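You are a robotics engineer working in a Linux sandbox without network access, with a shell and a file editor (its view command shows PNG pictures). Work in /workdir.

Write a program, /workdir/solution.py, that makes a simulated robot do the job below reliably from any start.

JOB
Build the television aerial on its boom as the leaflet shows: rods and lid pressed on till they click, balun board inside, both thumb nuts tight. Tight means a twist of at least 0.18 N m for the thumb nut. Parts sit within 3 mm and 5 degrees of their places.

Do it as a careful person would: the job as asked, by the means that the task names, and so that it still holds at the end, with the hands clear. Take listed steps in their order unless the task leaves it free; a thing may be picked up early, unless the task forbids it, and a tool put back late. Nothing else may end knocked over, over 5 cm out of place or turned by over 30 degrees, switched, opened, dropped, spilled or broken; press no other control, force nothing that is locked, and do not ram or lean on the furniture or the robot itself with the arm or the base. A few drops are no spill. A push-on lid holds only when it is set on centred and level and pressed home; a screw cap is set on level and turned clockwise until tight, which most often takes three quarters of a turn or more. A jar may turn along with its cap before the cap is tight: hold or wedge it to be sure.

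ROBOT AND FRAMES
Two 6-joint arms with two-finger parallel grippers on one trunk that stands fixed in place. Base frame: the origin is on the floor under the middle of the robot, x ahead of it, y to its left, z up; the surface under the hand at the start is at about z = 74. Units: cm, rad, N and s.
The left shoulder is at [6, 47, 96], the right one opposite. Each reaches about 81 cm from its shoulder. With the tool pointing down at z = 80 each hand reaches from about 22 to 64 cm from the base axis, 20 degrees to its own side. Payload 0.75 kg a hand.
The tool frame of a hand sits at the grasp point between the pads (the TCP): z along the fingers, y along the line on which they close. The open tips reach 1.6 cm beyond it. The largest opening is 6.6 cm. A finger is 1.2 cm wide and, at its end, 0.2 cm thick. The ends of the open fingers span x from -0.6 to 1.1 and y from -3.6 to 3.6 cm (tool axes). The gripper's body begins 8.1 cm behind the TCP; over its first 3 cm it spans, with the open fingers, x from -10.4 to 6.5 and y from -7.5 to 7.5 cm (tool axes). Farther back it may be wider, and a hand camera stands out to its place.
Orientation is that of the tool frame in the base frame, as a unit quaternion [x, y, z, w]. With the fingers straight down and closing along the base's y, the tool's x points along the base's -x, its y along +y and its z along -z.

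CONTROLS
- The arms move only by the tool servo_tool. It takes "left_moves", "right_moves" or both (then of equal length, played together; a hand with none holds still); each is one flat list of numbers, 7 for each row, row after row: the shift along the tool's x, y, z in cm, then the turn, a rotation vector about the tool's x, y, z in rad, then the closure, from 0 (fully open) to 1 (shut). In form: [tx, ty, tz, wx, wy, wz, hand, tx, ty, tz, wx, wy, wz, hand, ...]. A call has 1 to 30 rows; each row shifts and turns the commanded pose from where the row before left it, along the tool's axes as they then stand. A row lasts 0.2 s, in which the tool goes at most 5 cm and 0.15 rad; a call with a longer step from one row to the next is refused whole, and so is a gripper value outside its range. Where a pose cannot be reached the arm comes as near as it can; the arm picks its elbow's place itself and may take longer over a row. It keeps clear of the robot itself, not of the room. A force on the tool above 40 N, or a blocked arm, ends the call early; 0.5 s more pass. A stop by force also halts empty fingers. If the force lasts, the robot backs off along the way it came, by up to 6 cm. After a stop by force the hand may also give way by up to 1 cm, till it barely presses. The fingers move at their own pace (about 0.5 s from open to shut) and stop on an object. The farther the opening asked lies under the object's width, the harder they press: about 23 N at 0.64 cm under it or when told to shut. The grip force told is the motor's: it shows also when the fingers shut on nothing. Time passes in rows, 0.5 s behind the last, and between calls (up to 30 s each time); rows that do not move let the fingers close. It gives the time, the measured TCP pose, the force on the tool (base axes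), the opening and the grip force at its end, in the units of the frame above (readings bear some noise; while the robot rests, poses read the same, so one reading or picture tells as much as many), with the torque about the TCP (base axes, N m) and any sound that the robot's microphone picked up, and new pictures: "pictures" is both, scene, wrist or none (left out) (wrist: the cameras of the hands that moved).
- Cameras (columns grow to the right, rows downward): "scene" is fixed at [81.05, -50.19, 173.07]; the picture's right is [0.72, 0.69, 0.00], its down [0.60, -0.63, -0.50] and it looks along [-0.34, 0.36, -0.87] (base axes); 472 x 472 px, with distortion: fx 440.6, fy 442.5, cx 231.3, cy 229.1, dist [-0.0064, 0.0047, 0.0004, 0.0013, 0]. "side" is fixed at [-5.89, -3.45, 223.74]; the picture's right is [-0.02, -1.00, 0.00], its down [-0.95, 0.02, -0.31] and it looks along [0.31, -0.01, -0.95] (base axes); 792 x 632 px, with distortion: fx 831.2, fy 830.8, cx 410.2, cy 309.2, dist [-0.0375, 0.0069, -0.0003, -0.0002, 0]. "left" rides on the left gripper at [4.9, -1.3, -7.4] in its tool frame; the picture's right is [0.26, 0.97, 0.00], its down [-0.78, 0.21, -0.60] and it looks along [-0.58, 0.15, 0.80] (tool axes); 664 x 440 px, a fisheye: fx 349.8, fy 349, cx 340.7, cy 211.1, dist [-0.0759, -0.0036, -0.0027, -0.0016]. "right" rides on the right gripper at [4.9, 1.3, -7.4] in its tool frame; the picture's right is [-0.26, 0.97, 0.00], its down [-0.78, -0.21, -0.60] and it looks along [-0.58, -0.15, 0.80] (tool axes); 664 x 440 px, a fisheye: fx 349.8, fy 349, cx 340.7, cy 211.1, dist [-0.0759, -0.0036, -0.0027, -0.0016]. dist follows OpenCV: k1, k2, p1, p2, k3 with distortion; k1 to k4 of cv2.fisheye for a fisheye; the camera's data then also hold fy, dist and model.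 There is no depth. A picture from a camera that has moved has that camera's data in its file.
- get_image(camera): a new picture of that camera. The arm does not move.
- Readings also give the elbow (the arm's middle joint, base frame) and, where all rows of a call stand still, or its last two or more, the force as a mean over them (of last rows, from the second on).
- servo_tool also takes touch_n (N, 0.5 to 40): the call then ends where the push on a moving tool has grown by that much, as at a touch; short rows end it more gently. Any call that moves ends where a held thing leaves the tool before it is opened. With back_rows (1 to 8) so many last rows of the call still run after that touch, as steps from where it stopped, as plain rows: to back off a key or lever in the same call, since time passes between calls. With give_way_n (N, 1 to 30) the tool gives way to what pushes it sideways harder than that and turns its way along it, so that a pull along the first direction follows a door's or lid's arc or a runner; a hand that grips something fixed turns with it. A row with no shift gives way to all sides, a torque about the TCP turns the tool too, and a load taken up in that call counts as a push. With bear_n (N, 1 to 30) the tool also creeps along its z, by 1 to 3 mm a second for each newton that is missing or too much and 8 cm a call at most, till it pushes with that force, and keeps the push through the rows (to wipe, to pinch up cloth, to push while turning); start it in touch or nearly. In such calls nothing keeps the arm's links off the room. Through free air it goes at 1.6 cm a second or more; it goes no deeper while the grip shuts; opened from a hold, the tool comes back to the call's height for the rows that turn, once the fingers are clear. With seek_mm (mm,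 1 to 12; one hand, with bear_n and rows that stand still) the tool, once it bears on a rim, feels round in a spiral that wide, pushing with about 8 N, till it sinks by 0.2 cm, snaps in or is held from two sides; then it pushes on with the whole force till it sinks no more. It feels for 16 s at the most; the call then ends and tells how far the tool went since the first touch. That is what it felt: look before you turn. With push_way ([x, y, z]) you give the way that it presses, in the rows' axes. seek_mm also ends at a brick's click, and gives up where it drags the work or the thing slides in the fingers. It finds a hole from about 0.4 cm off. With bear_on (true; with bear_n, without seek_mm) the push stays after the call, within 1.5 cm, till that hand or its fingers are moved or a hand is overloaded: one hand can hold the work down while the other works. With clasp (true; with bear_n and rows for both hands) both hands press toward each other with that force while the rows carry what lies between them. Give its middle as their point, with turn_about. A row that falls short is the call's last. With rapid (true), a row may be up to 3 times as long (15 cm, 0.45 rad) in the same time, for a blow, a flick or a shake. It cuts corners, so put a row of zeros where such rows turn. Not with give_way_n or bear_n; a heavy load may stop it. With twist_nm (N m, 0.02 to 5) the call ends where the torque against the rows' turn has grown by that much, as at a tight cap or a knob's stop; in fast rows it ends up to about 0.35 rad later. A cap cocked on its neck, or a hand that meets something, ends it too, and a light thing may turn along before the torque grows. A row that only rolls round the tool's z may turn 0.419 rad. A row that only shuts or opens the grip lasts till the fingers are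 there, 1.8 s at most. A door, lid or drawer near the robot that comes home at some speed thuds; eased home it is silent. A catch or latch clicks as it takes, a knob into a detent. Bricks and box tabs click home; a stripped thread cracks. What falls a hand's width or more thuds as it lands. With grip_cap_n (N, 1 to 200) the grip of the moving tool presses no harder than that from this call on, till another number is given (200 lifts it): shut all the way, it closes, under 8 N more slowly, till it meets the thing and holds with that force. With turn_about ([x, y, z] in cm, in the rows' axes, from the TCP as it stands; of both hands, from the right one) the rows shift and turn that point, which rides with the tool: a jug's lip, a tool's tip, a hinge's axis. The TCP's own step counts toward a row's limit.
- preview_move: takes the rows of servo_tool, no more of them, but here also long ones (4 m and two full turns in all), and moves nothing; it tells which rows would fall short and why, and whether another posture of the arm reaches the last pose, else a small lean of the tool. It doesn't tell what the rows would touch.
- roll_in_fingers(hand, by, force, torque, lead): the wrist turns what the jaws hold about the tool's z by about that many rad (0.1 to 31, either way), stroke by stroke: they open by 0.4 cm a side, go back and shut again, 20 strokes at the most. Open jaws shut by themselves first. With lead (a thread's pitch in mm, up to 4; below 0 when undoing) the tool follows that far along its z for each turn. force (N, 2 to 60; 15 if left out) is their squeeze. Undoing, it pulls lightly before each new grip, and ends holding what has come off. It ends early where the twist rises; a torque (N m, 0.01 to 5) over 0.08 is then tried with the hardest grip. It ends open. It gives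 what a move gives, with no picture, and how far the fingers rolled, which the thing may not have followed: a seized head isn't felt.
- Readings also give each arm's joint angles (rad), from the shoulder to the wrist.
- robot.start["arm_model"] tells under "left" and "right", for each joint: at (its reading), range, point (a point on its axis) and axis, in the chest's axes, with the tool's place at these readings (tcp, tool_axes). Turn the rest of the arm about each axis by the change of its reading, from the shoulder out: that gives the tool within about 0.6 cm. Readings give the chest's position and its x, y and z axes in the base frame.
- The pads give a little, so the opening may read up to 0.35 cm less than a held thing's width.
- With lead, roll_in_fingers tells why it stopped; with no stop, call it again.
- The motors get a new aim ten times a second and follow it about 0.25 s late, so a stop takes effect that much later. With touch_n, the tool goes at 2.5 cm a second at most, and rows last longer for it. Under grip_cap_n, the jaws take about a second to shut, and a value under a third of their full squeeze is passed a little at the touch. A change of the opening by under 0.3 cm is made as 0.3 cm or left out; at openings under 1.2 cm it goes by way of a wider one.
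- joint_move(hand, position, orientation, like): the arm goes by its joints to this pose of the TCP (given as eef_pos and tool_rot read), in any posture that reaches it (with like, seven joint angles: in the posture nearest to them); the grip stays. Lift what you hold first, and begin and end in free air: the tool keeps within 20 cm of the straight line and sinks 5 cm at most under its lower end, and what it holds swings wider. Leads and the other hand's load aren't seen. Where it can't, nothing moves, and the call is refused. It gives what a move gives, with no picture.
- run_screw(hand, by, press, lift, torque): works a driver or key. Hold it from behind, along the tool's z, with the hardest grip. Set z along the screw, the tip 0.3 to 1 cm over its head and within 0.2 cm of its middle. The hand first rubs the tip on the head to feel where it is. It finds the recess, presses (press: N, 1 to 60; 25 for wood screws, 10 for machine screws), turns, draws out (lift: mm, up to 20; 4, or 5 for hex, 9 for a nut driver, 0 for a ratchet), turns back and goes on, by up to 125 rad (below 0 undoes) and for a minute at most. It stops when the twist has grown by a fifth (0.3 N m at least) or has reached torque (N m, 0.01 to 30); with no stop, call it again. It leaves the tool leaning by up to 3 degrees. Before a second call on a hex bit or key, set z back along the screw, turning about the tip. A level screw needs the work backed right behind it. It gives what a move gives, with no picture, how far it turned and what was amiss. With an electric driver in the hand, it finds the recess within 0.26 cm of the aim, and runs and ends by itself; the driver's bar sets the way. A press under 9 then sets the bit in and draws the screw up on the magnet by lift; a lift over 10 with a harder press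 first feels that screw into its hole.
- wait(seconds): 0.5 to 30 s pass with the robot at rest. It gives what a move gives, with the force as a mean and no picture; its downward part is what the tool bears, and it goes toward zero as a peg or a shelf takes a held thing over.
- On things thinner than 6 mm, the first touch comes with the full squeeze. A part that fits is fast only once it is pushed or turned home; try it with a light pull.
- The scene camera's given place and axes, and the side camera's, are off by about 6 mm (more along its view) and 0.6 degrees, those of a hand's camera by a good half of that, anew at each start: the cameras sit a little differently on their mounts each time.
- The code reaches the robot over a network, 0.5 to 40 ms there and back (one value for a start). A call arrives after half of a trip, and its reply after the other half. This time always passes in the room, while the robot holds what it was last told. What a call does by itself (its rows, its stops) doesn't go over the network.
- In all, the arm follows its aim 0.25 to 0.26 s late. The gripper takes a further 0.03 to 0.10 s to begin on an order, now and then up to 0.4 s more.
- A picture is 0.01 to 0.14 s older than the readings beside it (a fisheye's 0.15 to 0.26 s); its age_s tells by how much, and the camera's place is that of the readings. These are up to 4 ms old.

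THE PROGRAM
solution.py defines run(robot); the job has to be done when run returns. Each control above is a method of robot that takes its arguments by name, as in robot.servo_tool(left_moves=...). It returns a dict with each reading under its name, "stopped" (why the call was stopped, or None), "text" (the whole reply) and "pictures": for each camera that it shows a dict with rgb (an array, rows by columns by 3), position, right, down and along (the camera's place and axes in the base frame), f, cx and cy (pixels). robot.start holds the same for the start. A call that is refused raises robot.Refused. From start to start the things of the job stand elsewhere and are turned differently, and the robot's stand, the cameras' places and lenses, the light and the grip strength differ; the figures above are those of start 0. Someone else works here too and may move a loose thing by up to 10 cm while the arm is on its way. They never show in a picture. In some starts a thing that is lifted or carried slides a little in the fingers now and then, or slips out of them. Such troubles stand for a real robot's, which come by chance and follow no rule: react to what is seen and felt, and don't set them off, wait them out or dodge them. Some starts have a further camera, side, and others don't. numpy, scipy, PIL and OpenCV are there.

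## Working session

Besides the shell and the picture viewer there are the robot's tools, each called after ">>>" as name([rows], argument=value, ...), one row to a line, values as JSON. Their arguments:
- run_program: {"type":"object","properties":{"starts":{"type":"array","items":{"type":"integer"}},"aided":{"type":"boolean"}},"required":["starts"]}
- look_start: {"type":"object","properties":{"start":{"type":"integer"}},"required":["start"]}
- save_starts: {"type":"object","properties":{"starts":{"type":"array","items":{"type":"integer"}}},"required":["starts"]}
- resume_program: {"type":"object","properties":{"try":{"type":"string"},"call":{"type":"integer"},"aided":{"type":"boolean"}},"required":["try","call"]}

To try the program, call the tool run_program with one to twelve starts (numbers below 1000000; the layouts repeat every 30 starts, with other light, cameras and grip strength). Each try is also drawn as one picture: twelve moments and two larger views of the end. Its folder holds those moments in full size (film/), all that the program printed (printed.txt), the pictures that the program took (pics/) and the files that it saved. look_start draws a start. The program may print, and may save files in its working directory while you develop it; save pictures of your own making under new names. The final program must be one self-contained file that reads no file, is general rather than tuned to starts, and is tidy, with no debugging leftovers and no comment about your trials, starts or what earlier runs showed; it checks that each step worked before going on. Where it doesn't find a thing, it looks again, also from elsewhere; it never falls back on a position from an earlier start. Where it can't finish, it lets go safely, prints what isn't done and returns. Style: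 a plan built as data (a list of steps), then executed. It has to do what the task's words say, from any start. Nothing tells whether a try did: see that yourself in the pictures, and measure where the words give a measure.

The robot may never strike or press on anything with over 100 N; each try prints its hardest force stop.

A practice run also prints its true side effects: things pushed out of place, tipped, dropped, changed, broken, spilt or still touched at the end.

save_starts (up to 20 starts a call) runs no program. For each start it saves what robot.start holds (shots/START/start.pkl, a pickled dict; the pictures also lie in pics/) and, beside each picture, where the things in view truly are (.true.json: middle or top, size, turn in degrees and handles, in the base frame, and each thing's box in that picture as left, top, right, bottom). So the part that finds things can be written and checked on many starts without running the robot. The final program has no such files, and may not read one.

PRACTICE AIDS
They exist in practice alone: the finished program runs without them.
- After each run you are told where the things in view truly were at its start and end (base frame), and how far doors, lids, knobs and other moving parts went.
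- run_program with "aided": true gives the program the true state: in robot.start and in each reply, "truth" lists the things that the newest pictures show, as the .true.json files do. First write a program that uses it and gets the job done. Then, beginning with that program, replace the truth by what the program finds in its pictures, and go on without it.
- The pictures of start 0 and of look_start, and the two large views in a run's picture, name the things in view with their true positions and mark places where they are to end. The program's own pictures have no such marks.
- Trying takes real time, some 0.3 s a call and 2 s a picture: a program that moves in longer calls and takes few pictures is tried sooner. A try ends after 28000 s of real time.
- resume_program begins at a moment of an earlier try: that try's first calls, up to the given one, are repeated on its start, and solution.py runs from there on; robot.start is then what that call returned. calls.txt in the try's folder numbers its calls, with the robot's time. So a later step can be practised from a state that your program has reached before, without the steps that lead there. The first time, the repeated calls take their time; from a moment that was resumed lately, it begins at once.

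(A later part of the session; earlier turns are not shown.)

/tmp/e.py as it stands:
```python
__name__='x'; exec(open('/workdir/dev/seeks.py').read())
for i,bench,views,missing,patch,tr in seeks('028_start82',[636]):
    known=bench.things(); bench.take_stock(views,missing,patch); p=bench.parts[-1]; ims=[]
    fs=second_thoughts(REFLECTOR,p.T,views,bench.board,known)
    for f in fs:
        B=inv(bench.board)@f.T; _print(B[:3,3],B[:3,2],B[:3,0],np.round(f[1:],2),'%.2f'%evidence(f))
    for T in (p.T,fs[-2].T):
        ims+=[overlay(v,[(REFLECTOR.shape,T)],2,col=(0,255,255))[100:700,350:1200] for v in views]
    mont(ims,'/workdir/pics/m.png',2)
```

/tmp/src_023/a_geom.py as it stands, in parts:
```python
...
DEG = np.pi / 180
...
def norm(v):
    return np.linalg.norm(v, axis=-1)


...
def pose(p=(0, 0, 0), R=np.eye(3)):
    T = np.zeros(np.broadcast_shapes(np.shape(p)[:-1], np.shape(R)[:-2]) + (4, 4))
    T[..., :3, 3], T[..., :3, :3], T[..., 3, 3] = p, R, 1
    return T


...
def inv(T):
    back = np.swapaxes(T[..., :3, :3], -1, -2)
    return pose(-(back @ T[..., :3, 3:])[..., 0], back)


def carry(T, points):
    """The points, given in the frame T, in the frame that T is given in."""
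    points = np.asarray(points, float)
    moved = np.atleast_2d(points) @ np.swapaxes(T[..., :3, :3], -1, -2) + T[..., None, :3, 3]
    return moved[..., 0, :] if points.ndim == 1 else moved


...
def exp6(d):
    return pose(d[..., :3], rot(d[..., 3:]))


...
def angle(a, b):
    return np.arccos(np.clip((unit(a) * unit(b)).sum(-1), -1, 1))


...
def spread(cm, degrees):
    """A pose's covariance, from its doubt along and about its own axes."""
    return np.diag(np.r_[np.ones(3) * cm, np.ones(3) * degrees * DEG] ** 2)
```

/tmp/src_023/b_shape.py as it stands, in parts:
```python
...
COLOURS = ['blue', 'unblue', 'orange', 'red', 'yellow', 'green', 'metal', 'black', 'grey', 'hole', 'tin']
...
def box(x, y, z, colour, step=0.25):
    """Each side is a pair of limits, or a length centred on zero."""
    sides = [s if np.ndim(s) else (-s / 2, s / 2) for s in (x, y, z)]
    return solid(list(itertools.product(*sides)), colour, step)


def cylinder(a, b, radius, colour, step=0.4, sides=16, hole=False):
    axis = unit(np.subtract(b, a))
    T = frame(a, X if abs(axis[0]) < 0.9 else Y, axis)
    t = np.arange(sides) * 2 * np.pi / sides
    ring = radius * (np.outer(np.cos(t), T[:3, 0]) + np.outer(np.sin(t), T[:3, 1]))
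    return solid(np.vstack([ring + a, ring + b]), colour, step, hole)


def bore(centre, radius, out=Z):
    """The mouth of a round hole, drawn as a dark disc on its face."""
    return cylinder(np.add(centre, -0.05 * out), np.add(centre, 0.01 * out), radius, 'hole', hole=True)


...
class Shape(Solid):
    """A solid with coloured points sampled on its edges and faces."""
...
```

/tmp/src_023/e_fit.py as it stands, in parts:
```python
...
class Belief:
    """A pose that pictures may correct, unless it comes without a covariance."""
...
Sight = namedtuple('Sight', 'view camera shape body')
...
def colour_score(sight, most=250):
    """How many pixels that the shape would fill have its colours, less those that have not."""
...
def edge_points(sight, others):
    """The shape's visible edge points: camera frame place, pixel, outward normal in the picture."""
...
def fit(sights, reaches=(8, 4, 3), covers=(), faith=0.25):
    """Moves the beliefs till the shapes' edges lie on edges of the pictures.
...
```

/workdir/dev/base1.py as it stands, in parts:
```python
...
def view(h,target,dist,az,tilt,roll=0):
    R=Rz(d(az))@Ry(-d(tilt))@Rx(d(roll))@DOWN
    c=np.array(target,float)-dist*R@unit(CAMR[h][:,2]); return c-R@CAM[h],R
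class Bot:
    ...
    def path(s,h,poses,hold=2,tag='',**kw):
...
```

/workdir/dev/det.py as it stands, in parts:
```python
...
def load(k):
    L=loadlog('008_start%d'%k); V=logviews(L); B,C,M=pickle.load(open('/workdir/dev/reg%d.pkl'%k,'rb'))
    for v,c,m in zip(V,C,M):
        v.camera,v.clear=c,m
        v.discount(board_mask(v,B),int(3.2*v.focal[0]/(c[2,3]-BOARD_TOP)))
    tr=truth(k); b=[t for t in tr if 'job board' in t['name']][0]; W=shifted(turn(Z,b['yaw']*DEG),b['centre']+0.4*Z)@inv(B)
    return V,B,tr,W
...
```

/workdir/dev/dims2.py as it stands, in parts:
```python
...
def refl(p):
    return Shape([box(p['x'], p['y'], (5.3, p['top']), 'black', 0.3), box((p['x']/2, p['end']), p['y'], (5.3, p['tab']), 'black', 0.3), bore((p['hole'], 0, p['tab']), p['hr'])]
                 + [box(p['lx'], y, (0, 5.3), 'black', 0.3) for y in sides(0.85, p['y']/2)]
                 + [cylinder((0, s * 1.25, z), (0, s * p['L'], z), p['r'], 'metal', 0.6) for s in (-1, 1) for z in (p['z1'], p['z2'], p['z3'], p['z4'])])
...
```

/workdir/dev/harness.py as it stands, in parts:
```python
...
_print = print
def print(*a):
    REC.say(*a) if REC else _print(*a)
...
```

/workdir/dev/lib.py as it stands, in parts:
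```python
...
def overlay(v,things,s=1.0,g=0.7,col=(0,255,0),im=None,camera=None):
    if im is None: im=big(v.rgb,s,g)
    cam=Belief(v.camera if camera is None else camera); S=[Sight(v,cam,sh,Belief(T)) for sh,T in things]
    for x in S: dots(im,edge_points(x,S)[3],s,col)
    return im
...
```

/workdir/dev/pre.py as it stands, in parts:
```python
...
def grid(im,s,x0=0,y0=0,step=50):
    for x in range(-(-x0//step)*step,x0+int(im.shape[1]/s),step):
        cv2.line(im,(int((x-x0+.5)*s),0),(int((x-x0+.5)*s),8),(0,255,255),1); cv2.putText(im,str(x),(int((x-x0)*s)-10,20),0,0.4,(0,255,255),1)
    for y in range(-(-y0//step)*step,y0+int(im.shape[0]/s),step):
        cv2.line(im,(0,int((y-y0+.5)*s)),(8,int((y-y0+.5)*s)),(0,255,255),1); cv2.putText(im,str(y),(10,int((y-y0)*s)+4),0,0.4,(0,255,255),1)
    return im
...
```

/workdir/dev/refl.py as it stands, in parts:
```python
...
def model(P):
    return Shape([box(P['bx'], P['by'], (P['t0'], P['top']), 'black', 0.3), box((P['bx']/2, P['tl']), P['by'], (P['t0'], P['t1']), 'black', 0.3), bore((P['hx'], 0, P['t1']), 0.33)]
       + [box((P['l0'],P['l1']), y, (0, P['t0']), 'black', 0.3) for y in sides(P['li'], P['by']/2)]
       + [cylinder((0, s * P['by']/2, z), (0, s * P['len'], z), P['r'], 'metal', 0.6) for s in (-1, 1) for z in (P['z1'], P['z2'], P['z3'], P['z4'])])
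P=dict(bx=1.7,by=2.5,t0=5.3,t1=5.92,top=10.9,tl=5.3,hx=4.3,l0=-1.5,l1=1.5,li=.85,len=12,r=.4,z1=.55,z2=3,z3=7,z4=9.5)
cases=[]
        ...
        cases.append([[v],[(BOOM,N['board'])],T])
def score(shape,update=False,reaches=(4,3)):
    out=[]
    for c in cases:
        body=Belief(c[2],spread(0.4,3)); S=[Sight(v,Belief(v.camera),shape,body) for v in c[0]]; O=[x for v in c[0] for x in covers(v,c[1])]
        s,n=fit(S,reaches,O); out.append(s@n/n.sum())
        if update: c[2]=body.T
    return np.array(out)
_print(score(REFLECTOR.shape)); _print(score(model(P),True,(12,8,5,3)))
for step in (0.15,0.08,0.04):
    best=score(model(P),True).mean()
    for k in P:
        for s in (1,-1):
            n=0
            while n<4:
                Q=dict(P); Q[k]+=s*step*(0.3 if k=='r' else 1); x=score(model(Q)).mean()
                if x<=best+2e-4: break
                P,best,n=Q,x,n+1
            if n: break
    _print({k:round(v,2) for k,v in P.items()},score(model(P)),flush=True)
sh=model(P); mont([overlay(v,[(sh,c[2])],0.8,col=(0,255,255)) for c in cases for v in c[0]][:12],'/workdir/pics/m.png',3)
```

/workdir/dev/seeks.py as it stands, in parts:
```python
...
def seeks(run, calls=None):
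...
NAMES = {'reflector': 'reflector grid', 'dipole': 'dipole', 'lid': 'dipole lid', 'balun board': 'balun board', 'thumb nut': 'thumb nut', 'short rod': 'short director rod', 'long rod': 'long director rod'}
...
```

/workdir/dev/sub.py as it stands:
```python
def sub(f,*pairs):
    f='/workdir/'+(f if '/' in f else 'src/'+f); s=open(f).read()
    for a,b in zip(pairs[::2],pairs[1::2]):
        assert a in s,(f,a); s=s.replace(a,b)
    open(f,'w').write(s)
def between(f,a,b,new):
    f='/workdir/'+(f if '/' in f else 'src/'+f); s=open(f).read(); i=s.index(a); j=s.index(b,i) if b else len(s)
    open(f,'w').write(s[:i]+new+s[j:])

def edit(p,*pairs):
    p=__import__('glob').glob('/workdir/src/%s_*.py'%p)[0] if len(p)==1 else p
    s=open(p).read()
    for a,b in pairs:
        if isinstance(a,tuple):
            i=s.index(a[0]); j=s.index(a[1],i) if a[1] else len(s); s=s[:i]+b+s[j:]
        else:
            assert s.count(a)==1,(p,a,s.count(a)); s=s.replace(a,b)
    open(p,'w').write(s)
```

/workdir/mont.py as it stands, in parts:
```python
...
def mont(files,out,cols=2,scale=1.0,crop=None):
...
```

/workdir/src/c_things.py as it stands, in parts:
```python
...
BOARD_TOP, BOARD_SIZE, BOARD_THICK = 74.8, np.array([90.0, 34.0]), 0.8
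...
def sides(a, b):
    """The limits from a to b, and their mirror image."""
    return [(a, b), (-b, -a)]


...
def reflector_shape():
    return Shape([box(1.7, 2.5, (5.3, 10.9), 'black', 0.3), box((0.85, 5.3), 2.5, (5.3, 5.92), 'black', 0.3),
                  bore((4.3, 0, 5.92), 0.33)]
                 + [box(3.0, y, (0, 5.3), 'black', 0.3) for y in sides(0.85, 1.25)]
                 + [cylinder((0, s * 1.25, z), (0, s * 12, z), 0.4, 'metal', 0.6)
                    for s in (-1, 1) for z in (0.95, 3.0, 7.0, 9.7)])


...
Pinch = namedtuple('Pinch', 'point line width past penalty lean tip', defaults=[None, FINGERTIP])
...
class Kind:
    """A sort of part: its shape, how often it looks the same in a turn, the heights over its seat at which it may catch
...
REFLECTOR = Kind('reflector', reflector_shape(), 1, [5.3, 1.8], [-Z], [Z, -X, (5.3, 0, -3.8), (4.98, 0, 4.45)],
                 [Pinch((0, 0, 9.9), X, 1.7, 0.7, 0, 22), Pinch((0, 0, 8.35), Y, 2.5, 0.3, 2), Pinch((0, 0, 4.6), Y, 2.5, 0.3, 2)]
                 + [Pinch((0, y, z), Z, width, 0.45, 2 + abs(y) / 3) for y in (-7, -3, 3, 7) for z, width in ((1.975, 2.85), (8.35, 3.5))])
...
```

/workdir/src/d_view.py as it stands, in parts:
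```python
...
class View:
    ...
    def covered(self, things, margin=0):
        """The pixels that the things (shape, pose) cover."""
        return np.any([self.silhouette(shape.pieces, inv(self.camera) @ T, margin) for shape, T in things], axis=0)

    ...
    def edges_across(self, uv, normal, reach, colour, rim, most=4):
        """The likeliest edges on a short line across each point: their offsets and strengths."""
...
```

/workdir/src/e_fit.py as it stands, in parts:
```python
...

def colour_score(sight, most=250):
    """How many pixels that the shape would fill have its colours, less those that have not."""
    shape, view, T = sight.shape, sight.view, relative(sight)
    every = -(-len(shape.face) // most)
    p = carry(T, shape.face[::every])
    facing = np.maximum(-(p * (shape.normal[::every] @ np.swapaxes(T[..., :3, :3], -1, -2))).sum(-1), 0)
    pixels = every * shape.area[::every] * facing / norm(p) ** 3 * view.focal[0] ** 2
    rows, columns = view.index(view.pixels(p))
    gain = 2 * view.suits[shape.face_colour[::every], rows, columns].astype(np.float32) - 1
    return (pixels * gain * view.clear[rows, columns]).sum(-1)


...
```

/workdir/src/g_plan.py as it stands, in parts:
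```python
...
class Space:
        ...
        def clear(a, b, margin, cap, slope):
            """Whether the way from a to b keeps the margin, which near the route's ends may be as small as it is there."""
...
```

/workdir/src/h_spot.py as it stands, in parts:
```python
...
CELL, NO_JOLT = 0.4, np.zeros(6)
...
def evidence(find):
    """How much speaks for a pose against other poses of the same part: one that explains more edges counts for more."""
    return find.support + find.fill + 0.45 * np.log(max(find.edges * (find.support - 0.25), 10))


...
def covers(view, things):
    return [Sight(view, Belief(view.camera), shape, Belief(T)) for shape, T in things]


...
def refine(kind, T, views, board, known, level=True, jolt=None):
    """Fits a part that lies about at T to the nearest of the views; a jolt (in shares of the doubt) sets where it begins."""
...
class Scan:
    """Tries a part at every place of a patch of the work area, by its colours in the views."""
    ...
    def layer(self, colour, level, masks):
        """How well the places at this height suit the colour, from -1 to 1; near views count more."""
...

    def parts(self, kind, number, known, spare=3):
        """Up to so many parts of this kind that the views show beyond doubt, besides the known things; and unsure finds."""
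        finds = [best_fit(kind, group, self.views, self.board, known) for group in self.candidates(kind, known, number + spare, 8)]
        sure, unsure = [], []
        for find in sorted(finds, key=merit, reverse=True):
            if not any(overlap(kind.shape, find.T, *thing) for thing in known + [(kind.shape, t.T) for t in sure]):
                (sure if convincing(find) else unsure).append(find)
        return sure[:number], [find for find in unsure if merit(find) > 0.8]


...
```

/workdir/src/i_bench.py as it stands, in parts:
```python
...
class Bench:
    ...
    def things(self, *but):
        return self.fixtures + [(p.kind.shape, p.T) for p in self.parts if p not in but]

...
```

View /workdir/pics/m.png

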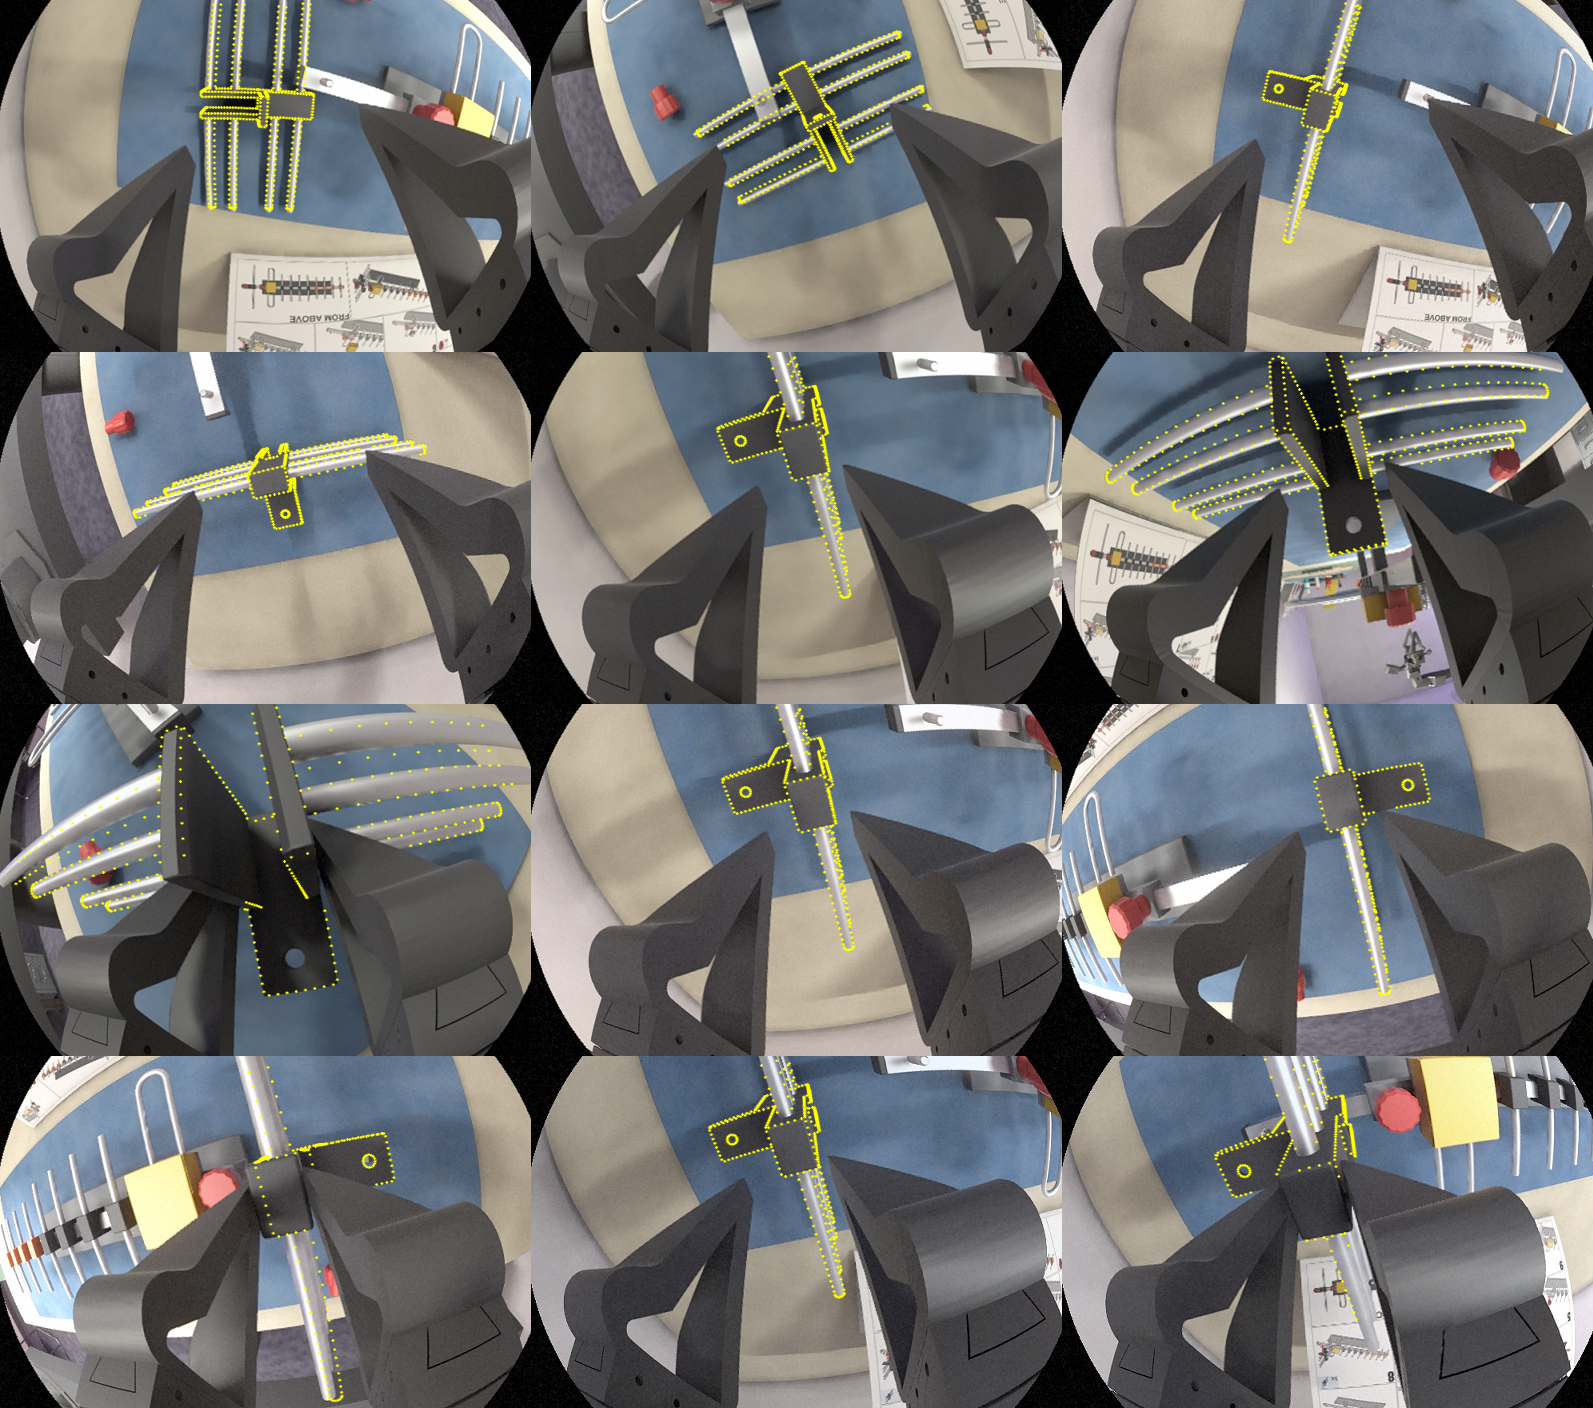

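```bash
cd /workdir && export OMP_NUM_THREADS=1 && python3 - <<'E'
import json
print([t for t in json.load(open('shots/0/pics/000_scene.true.json'))['things'] if 'refl' in t['name']])
s=open('dev/refl.py').read()
i=s.index('def score(')
s=s[:i].replace("P=dict(bx=1.7,by=2.5,t0=5.3,t1=5.92,top=10.9,tl=5.3,hx=4.3,l0=-1.5,l1=1.5,li=.85,len=12,r=.4,z1=.55,z2=3,z3=7,z4=9.5)","P=dict(bx=1.75,by=2.5,t0=5.45,t1=6.05,top=10.9,tl=5.4,hx=4.25,l0=-1.25,l1=2.5,li=.8,len=12,r=.38,z1=.75,z2=3.15,z3=7.25,z4=9.65)")+'''
def score(shape,update=False,reaches=(4,3)):
    out=[]
    for c in cases:
        body=Belief(c[2],spread(0.4,3)); S=[Sight(v,Belief(v.camera),shape,body) for v in c[0]]; O=[x for v in c[0] for x in covers(v,c[1])]
        fit(S,reaches,O); a=b=0
        for s in S:
            index,rim,p,uv,normal,slope,w=edge_points(s,O); off,st=s.view.edges_across(uv,normal,4,shape.edge_colour[index],rim)
            a+=w@(np.minimum(st,0.4)/0.4*np.exp(-0.5*(off/(1.0+0.03*350/norm(p))[:,None])**2)).max(1); b+=w.sum()
        out.append(a/b)
        if update: c[2]=body.T
    return np.array(out)
_print(score(REFLECTOR.shape)); _print(score(model(P),True,(20,12,8,5,3))); _print(score(model(P),True,(8,5,3)))
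W=np.ones(len(cases)); W[[0,3,4]]=3
for step in (0.2,0.1,0.1,0.05,0.05,0.025):
    best=score(model(P),True)@W
    for k in P:
        if k in ('top','len','t0'): continue
        for s in (1,-1):
            n=0
            while n<4:
                Q=dict(P); Q[k]+=s*step*(0.3 if k=='r' else 1); x=score(model(Q))@W
                if x<=best+2e-3: break
                P,best,n=Q,x,n+1
            if n: break
    _print({k:round(v,2) for k,v in P.items()},score(model(P)),flush=True)
sh=model(P); mont([overlay(v,[(sh,c[2])],1.2,col=(0,255,255)) for c in [cases[k] for k in (0,3,4,7,9)] for v in c[0]][:12],'/workdir/pics/m.png',2)
'''
open('dev/refl.py','w').write(s)
E
time python3 dev/refl.py
```

```text
[{'name': 'reflector grid', 'centre': [49.0, -37.3, 80.2], 'size': [6.7, 24.0, 10.9], 'yaw': -90.0, 'tilt': 0, 'foot_top_z': [74.8, 85.7], 'box': [138, 260, 218, 348]}]
[-0.99 -0.17 -0.01]
[0.59 0.7  0.67 0.54 0.61 0.66 0.88 0.76 0.75 0.63 0.66 0.68]
[0.74 0.74 0.74 0.68 0.69 0.74 0.9  0.81 0.79 0.76 0.72 0.76]
[0.74 0.74 0.74 0.68 0.69 0.74 0.9  0.81 0.79 0.76 0.72 0.76]
{'bx': 1.75, 'by': 2.5, 't0': 5.45, 't1': 6.05, 'top': 10.9, 'tl': 5.4, 'hx': 4.25, 'l0': -1.25, 'l1': 2.3, 'li': 0.8, 'len': 12, 'r': 0.32, 'z1': 0.55, 'z2': 3.15, 'z3': 7.25, 'z4': 9.65} [0.83 0.79 0.75 0.87 0.68 0.75 0.85 0.78 0.78 0.75 0.73 0.73]
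{'bx': 1.65, 'by': 2.5, 't0': 5.45, 't1': 6.05, 'top': 10.9, 'tl': 5.4, 'hx': 4.15, 'l0': -1.15, 'l1': 2.3, 'li': 0.8, 'len': 12, 'r': 0.38, 'z1': 0.45, 'z2': 3.15, 'z3': 7.25, 'z4': 9.65} [0.84 0.75 0.75 0.78 0.83 0.75 0.89 0.8  0.8  0.78 0.74 0.79]
{'bx': 1.75, 'by': 2.5, 't0': 5.45, 't1': 6.05, 'top': 10.9, 'tl': 5.4, 'hx': 4.25, 'l0': -1.15, 'l1': 2.3, 'li': 0.8, 'len': 12, 'r': 0.38, 'z1': 0.45, 'z2': 3.15, 'z3': 7.15, 'z4': 9.55} [0.86 0.74 0.77 0.78 0.84 0.76 0.9  0.81 0.81 0.77 0.75 0.79]
{'bx': 1.7, 'by': 2.55, 't0': 5.45, 't1': 6.05, 'top': 10.9, 'tl': 5.45, 'hx': 4.25, 'l0': -1.2, 'l1': 2.3, 'li': 0.8, 'len': 12, 'r': 0.38, 'z1': 0.45, 'z2': 3.15, 'z3': 7.15, 'z4': 9.55} [0.87 0.74 0.77 0.8  0.84 0.78 0.88 0.81 0.81 0.79 0.75 0.8 ]
{'bx': 1.75, 'by': 2.55, 't0': 5.45, 't1': 6.05, 'top': 10.9, 'tl': 5.45, 'hx': 4.25, 'l0': -1.2, 'l1': 2.3, 'li': 0.8, 'len': 12, 'r': 0.38, 'z1': 0.45, 'z2': 3.15, 'z3': 7.15, 'z4': 9.55} [0.87 0.74 0.78 0.8  0.84 0.78 0.9  0.81 0.82 0.79 0.76 0.8 ]
{'bx': 1.75, 'by': 2.55, 't0': 5.45, 't1': 6.02, 'top': 10.9, 'tl': 5.45, 'hx': 4.28, 'l0': -1.2, 'l1': 2.3, 'li': 0.8, 'len': 12, 'r': 0.38, 'z1': 0.45, 'z2': 3.12, 'z3': 7.15, 'z4': 9.55} [0.88 0.74 0.78 0.8  0.84 0.78 0.9  0.81 0.82 0.78 0.76 0.81]
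real	1m0.483s
user	1m0.120s
sys	0m0.380s
```

View /workdir/pics/m.png

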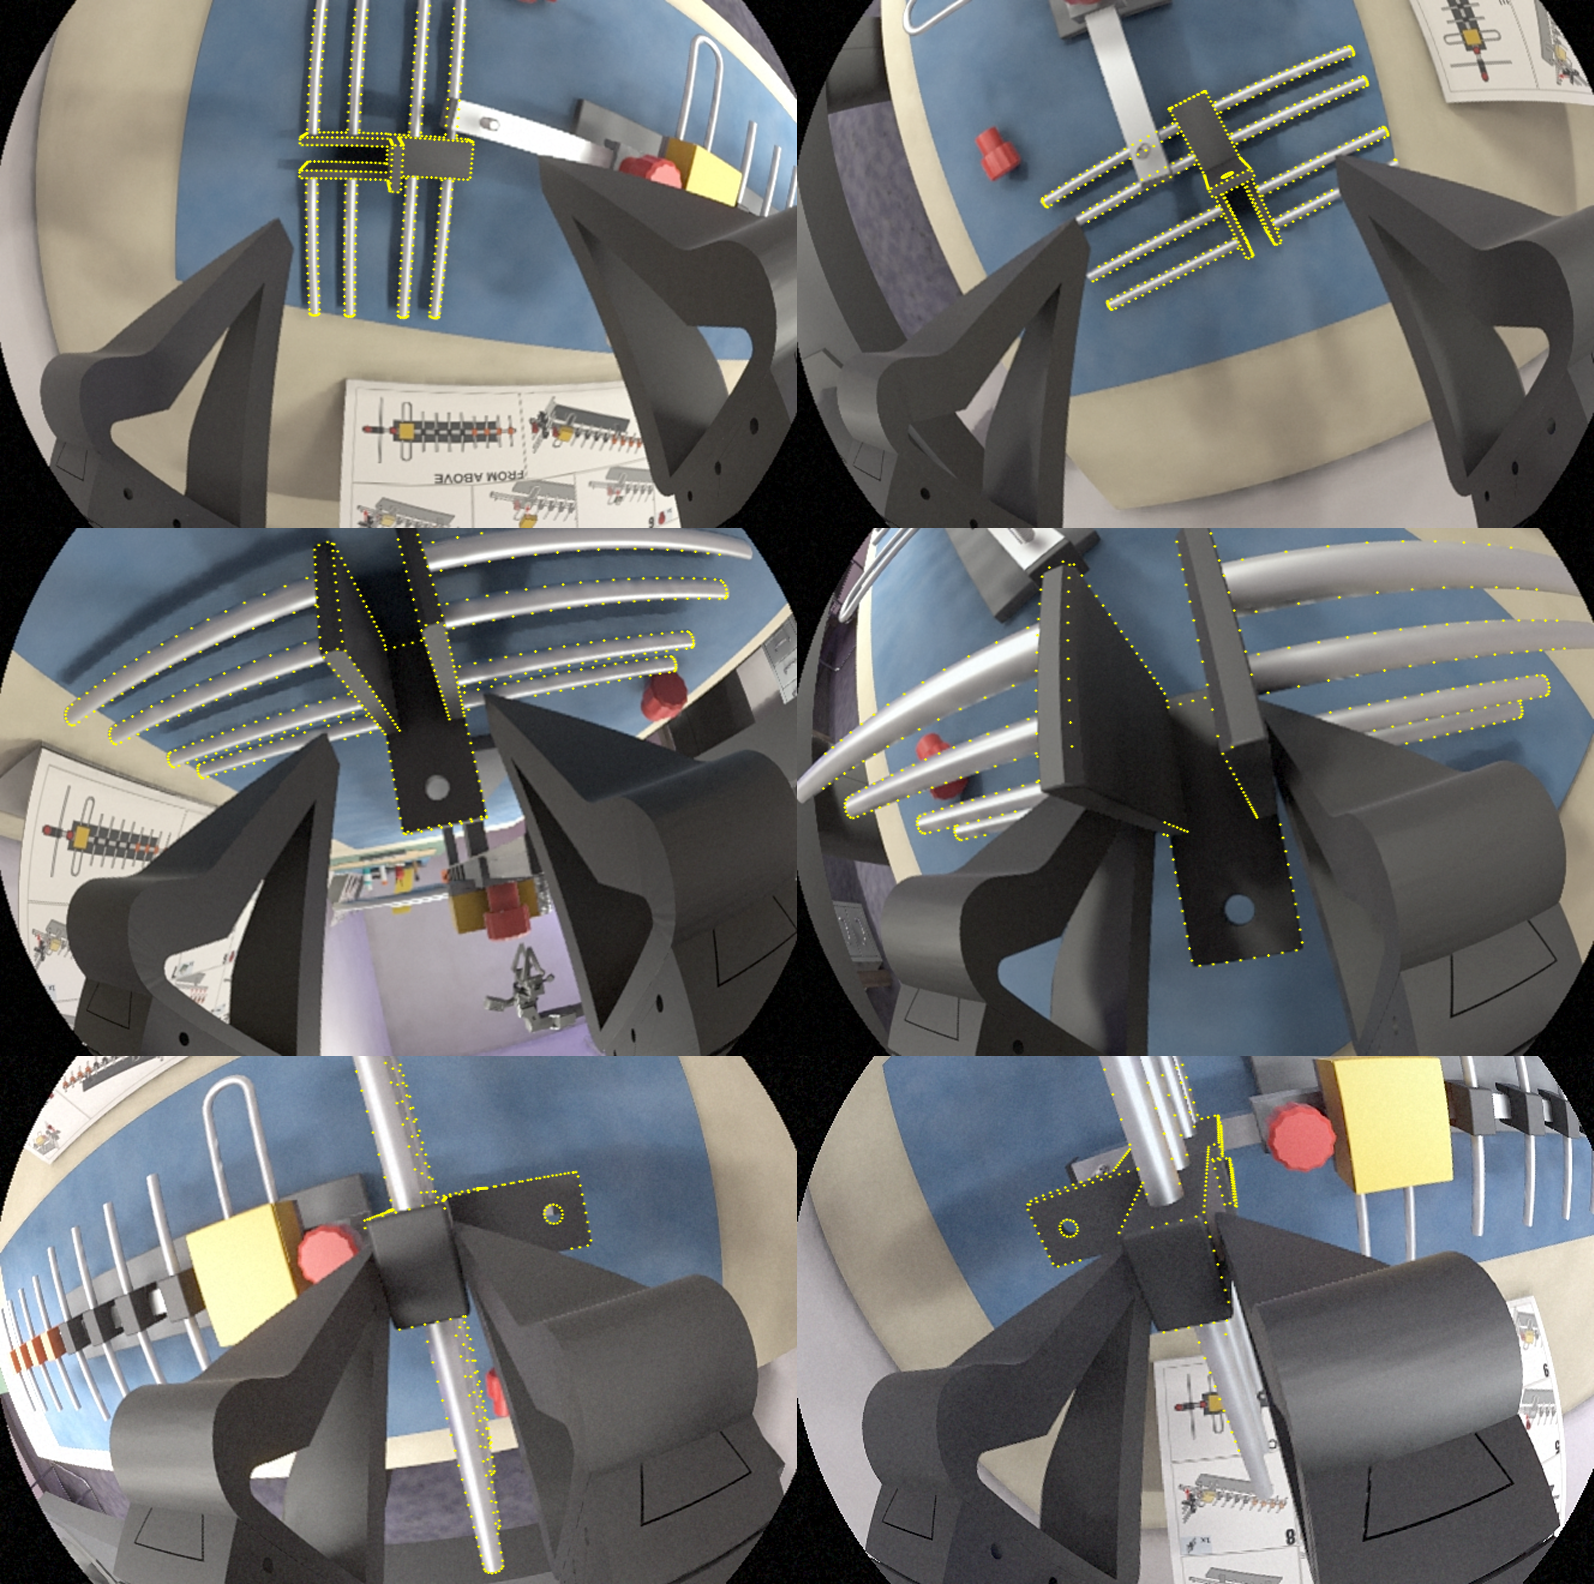

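```bash
cd /workdir && export OMP_NUM_THREADS=1 && python3 - <<'E'
import sys; sys.path.append('dev')
from sub import edit
edit('c',(("def reflector_shape():","\n\ndef finger_blades"),'''def reflector_shape():
    return Shape([box(1.76, 2.55, (5.45, 10.9), 'black', 0.3), box((0.88, 5.47), 2.55, (5.45, 6.04), 'black', 0.3),
                  bore((4.3, 0, 6.04), 0.33)]
                 + [box((-1.2, 2.3), y, (0, 5.45), 'black', 0.3) for y in sides(0.8, 1.275)]
                 + [cylinder((0, s * 1.275, z), (0, s * 12, z), 0.39, 'metal', 0.6)
                    for s in (-1, 1) for z in (0.45, 3.12, 7.15, 9.55)])
'''),
(("REFLECTOR = Kind(","KINDS = "),'''REFLECTOR = Kind('reflector', reflector_shape(), 1, [5.45, 1.8], [-Z], [Z, -X, (5.45, 0, -3.17), (4.86, 0, 4.59)],
                 [Pinch((0, 0, 9.9), X, 1.8, 0.7, 0, 22), Pinch((0, 0, 8.35), Y, 2.6, 0.3, 2), Pinch((0, 0, 4.7), Y, 2.6, 0.3, 2)]
                 + [Pinch((0, y, z), Z, width, 0.45, 2 + abs(y) / 3) for y in (-7, -3, 3, 7) for z, width in ((1.8, 3.5), (8.35, 3.2))])
'''))
edit('k',("(21.4, 0, 3.4)","(21.4, 0, 3.25)"))
E
python3 dev/seeks.py 028_start82:619,636 028_start84; python3 /tmp/e.py; python3 dev/replay.py hold 028_start81 | tail -5
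```

```text
028_start82 619 ['reflector'] 4.4 s ['reflector [ 51.4 -36.4  80. ] tilt 2 z 74.2-85.4 sup 0.57 fill 0.81 n 559 | true ([49.3, -38.4, 81.2], 26, [74.4, 88.1])']
028_start82 636 ['reflector'] 4.2 s ['reflector [ 51.6 -35.4  78.1] tilt 91 z 74.8-81.5 sup 0.92 fill 0.98 n 825 | true ([49.7, -36.9, 78.1], 90, [74.8, 81.5])']
028_start84 655 ['reflector'] 3.8 s ['reflector [ 49.9 -43.5  80.2] tilt 0 z 74.8-85.7 sup 0.74 fill 0.97 n 581 | true ([48.8, -42.5, 80.2], 0, [74.8, 85.7])']
[25.36  2.84  2.05] [0.88 0.15 0.45] [ 0.45  0.07 -0.89] [  0.37 863.22   0.66] 3.13
[34.37  4.46  1.82] [-0.84 -0.13  0.53] [-0.52 -0.11 -0.85] [  0.42 844.1    0.68] 3.33
[24.89  2.87  0.45] [0.98 0.17 0.14] [-0.14 -0.03  0.99] [  0.51 821.82   0.88] 3.81
[34.93  4.62  1.31] [-0.99 -0.17 -0.02] [-0.02 -0.01  1.  ] [  0.92 825.7    0.98] 4.75
028_start81 159 short rod [0.5 -0.2 1.5|-0.3 7.2 -0.2] sup 0.89 fill 0.92 | was 0.6|-0.1 -0.6 0.0] sup 0.83 fill 0.92 n 201 w 2.52
028_start81 412 long rod [-0.2 -0.0 0.0|0.2 1.3 0.1] sup 0.84 fill 0.95 | was  0.1|0.3 0.4 -0.1] sup 0.80 fill 0.92 n 151 w 2.52
028_start81 639 reflector [-0.3 0.0 0.4|-1.8 0.0 0.1] sup 0.81 fill 0.98 | was  0.1|0.4 -0.2 0.3] sup 0.69 fill 0.94 n 223 w 1.73
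028_start81 37 cases 34 s
```

```bash
cd /workdir && export OMP_NUM_THREADS=1 && python3 - <<'E'
import sys; sys.path.append('dev')
from sub import edit
edit('e',("def colour_score(sight, most=250):","def colour_score(sight, most=250, mask=None):"),
 ("    return (pixels * gain * view.clear[rows, columns]).sum(-1)","    return (pixels * gain * (view.clear if mask is None else mask)[rows, columns]).sum(-1)"))
edit('h',("    def parts(self, kind, number, known, spare=3):",'''    def tumbles(self, kind, known, count=12000):
        """The likeliest poses of any tilt and height, for a part that may lean on something or lie on top of it."""
        shape, random, levels = kind.shape, np.random.default_rng(0), np.arange(1, 36, 2)
        masks, centre, seeds = [v.clear & ~v.covered(known, 1) for v in self.views], pose(shape.middle), []
        colours = np.setdiff1d(shape.colours, COLOURS.index('hole'))
        for colour in colours:
            chance = np.maximum([self.layer(colour, level, masks) for level in levels], 0.03).ravel().astype(float) ** 5
            level, cell = np.divmod(random.choice(len(chance), count // len(colours), p=chance / chance.sum()), self.grid[..., 0].size)
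            anchors = random.choice(shape.face[shape.face_colour == colour], len(cell))
            places = self.grid.reshape(-1, 3)[cell] + np.outer(levels[level] * CELL, Z)
            seeds.append(pose(places, Rotation.from_quat(random.normal(size=(len(cell), 4))).as_matrix()) @ pose(-anchors))

        def score(poses, most):
            sights = [Sight(v, Belief(inv(self.board) @ v.camera), shape, Belief(poses)) for v in self.views]
            below = np.maximum(-BOARD_THICK - carry(poses, shape.corners[::5])[..., 2].min(-1), 0)
            return sum(colour_score(sight, most, mask) for sight, mask in zip(sights, masks)) / (1 + below)

        poses = np.concatenate(seeds)
        scores = score(poses, 50)
        for keep, step in ((240, 1), (160, 0.7), (100, 0.5), (60, 0.35), (40, 0.25), (30, 0.15), (20, 0.1)):
            nudges = step * random.normal(size=(keep, 24, 6)) * np.repeat([0.8, 0.3], 3)
            nudges[:, 0] = 0
            trials = poses[scores.argsort()[-keep:], None] @ centre @ exp6(nudges) @ inv(centre)
            scores = score(trials, int(60 / step ** 0.7))
            poses, scores = trials[np.arange(keep), scores.argmax(1)], scores.max(1)
        return self.board @ poses[scores.argsort()[::-1]]

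    def parts(self, kind, number, known, spare=3):'''))
E
cat > /tmp/f.py <<'E'
__name__='x'; exec(open('/workdir/dev/seeks.py').read())
for a in sys.argv[1:]:
  run,_,calls=a.partition(':')
  for i,bench,views,missing,patch,tr in seeks(run,calls and list(map(int,calls.split(',')))):
    known=bench.things(); scan=Scan(views,bench.board,patch)
    for kind in missing:
        t=time.time(); P=scan.tumbles(kind,known); _print(run,i,kind.name,'%.1f s'%(time.time()-t),[(x['centre'],x['tilt']) for x in tr if x['name']==NAMES[kind.name]][:1 if 'rod' not in kind.name else 4])
        for T in P[:10]:
            f=refine(kind,T,views,bench.board,known,level=False); f=refine(kind,f.T,views,bench.board,known,level=False,jolt=NO_JOLT)
            _print('   ',carry(T,kind.shape.centre).round(1),'%.0f'%(angle(T[:3,2],Z)/DEG),'->',carry(f.T,kind.shape.centre).round(1),'%.0f'%(angle(f.T[:3,2],Z)/DEG),np.round(f[1:],2),'%.2f'%evidence(f))
E
python3 /tmp/f.py 028_start82 027_start38
```

```text
028_start82 285 long rod 0.9 s [([34.0, -11.0, 75.7], 90), ([59.7, -5.5, 76.3], 0), ([46.0, -9.6, 83.9], 0), ([46.0, -14.2, 83.9], 0)]
    [35.2 -9.7 76.3] 104 -> [35.2 -9.9 75.4] 89 [  0.62 187.97   0.84] 3.38
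    [35.2 -9.7 75.4] 82 -> [35.2 -9.9 75.4] 89 [  0.64 187.98   0.84] 3.41
    [35.1 -9.8 76.3] 52 -> [35.2 -9.9 75.5] 66 [  0.53 192.64   0.83] 3.14
    [ 35.  -10.1  75.7] 63 -> [35.2 -9.9 75.5] 87 [  0.64 188.4    0.84] 3.41
    [ 35.3 -10.2  77.5] 155 -> [ 35.8 -10.2  76.4] 175 [  0.49 171.87   0.83] 2.99
    [35.1 -9.5 76.7] 76 -> [35.2 -9.9 75.4] 89 [  0.63 188.04   0.84] 3.38
    [ 27.3 -12.4  84.5] 23 -> [ 27.6 -12.2  84.5] 26 [  0.13 126.89   0.59] 1.76
    [ 26.8 -11.7  81.7] 8 -> [ 26.8 -11.9  81.7] 5 [  0.1  120.29   0.67] 1.81
    [ 26.2 -11.8  78.7] 32 -> [ 26.  -11.6  78.7] 26 [  0.1  140.     0.67] 1.81
    [ 27.6 -12.3  82.9] 3 -> [ 27.6 -12.   82.9] 6 [  0.1  134.05   0.63] 1.76
028_start82 291 long rod 0.8 s [([34.0, -11.0, 75.7], 90), ([55.9, -14.5, 76.3], 0), ([46.0, -9.6, 83.9], 0), ([46.0, -14.2, 83.9], 0)]
    [ 57.  -13.   76.3] 33 -> [ 56.9 -12.8  76.5] 30 [  0.51 196.16   0.88] 3.16
    [ 57.6 -12.4  76.3] 25 -> [ 57.6 -12.7  76.4] 25 [  0.61 178.14   0.96] 3.43
    [ 57.4 -13.7  78.3] 45 -> [ 57.2 -13.4  78.5] 35 [  0.44 177.09   0.73] 2.74
    [ 57.5 -12.7  77.1] 31 -> [ 57.6 -12.7  76.4] 25 [  0.61 177.95   0.95] 3.42
    [ 57.3 -12.6  78.1] 35 -> [ 57.3 -12.8  77.5] 23 [  0.51 181.14   0.91] 3.14
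    [ 57.1 -12.6  78.2] 20 -> [ 57.3 -12.8  77.6] 22 [  0.51 181.41   0.89] 3.15
    [ 57.1 -13.2  75.8] 45 -> [ 56.8 -12.9  76.6] 48 [  0.53 203.67   0.87] 3.22
    [ 57.8 -12.8  76.6] 38 -> [ 57.6 -12.7  76.4] 25 [  0.62 175.92   0.95] 3.45
    [ 57.2 -12.5  77.3] 15 -> [ 57.4 -12.8  76.4] 1 [  0.76 179.03   0.97] 3.76
    [ 57.4 -12.8  77.7] 27 -> [ 57.6 -12.7  76.5] 24 [  0.61 178.39   0.95] 3.43
028_start82 619 reflector 0.7 s [([49.3, -38.4, 81.2], 26)]
    [ 51.1 -36.   83.7] 10 -> [ 51.  -35.9  83.2] 6 [  0.35 596.68   0.8 ] 3.01
    [ 51.  -36.1  83.1] 10 -> [ 51.  -36.   82.9] 15 [  0.32 554.84   0.76] 2.70
    [ 50.7 -37.4  79.9] 154 -> [ 51.4 -37.3  80.8] 155 [  0.56 678.3    0.91] 3.87
    [ 51.1 -35.9  83. ] 170 -> [ 51.2 -36.3  82.8] 173 [  0.4  624.4    0.76] 3.20
    [ 51.5 -35.8  82.3] 13 -> [ 51.2 -36.   83. ] 10 [  0.36 565.12   0.82] 3.03
    [ 51.2 -36.8  81. ] 159 -> [ 51.3 -36.9  81.3] 163 [  0.41 649.68   0.82] 3.32
    [ 51.1 -36.1  82.9] 171 -> [ 51.4 -36.4  82.1] 157 [  0.36 636.25   0.72] 3.00
    [ 50.5 -35.1  86.7] 20 -> [ 51.2 -35.7  86.3] 28 [  0.26 759.26   0.53] 1.83
    [ 51.9 -36.5  81.3] 164 -> [ 51.3 -36.2  81.6] 171 [  0.4  571.9    0.81] 3.21
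    [ 51.9 -37.5  80.4] 161 -> [ 51.4 -37.3  80.7] 155 [  0.55 681.92   0.9 ] 3.83
028_start82 636 reflector 1.2 s [([49.7, -36.9, 78.1], 90)]
    [ 52.3 -34.9  78.1] 97 -> [ 51.6 -35.4  78.1] 91 [  0.92 825.7    0.98] 4.75
    [ 50.4 -34.7  79.1] 110 -> [ 51.6 -35.4  78.1] 91 [  0.92 825.71   0.98] 4.75
    [ 51.3 -34.4  80.1] 48 -> [ 50.8 -34.6  79.1] 53 [  0.33 855.32   0.69] 2.90
    [ 50.8 -34.7  77.6] 55 -> [ 51.  -34.7  77.2] 51 [  0.34 812.34   0.59] 2.89
    [ 51.8 -35.3  81.4] 6 -> [ 51.5 -34.1  80.8] 7 [  0.38 606.79   0.61] 2.95
    [ 51.9 -34.4  77.9] 113 -> [ 51.6 -35.4  78.1] 91 [  0.92 825.7    0.98] 4.75
    [ 51.4 -34.9  76.1] 65 -> [ 51.7 -35.5  74. ] 91 [  0.86 815.2    0.98] 4.63
    [ 51.5 -35.1  75.6] 78 -> [ 51.7 -35.5  74. ] 91 [  0.86 815.18   0.98] 4.63
    [ 51.3 -33.4  78.8] 176 -> [ 51.4 -34.5  80. ] 174 [  0.18 591.28   0.57] 1.78
    [ 51.1 -35.7  78.6] 169 -> [ 51.4 -35.6  81.4] 164 [  0.33 698.19   0.57] 2.70
027_start38 111 thumb nut 0.6 s [([51.6, -54.3, 75.3], 90)]
    [ 52.  -54.7  77.8] 155 -> [ 51.9 -54.8  77.7] 154 [ 0.31 82.42  0.87] 2.22
    [ 51.7 -54.6  77.4] 151 -> [ 51.8 -54.5  77.4] 151 [ 0.31 82.12  0.8 ] 2.15
    [ 51.8 -54.8  76.9] 153 -> [ 51.8 -54.8  77.1] 152 [ 0.31 80.01  0.86] 2.21
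    [ 51.7 -55.   76.4] 146 -> [ 51.7 -55.1  76. ] 138 [ 0.42 77.54  0.85] 2.43
    [ 52.1 -54.9  77.1] 140 -> [ 52.1 -54.9  76.8] 135 [ 0.34 81.73  0.8 ] 2.18
    [ 51.9 -55.   76.6] 143 -> [ 51.8 -55.1  76.1] 139 [ 0.4  79.02  0.87] 2.39
    [ 51.6 -54.9  76.6] 146 -> [ 51.7 -55.   76.3] 136 [ 0.3  79.21  0.77] 2.11
    [ 51.8 -55.3  75.9] 135 -> [ 51.7 -55.2  75.7] 133 [ 0.46 78.2   0.82] 2.54
    [ 51.9 -55.1  76.3] 139 -> [ 51.7 -55.2  75.7] 133 [ 0.45 76.87  0.83] 2.50
    [ 51.7 -54.8  76.6] 149 -> [ 51.8 -54.7  77. ] 152 [ 0.32 81.29  0.83] 2.18
027_start38 387 dipole 0.8 s [([59.5, 37.3, 76.2], 180)]
    [57.9 35.  78.2] 61 -> [57.4 35.  79.5] 60 [  0.16 531.75   0.5 ] 1.70
    [56.9 34.8 78.7] 74 -> [56.5 33.9 78.4] 54 [  0.22 610.3    0.67] 1.93
    [58.5 35.6 79.8] 143 -> [59.  36.3 77.8] 151 [  0.33 557.26   0.78] 2.85
    [58.9 36.1 77.6] 144 -> [59.6 36.4 76. ] 180 [  0.8  516.13   0.93] 4.27
    [57.8 36.5 81.1] 33 -> [57.8 36.3 80.3] 31 [  0.22 623.88   0.64] 1.89
    [56.4 34.5 81.6] 82 -> [57.1 34.6 81.5] 79 [  0.09 611.89   0.57] 1.70
    [55.8 35.2 83.1] 84 -> [56.  35.  82.6] 81 [  0.11 672.26   0.58] 1.72
    [57.9 36.1 83.8] 52 -> [58.  36.6 84.4] 51 [  0.14 620.64   0.57] 1.75
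    [56.  35.  84.2] 94 -> [55.4 34.6 84.4] 101 [  0.22 446.34   0.56] 1.81
    [57.8 36.3 83.2] 53 -> [58.1 36.8 81.6] 50 [  0.2  579.8    0.64] 1.88
```

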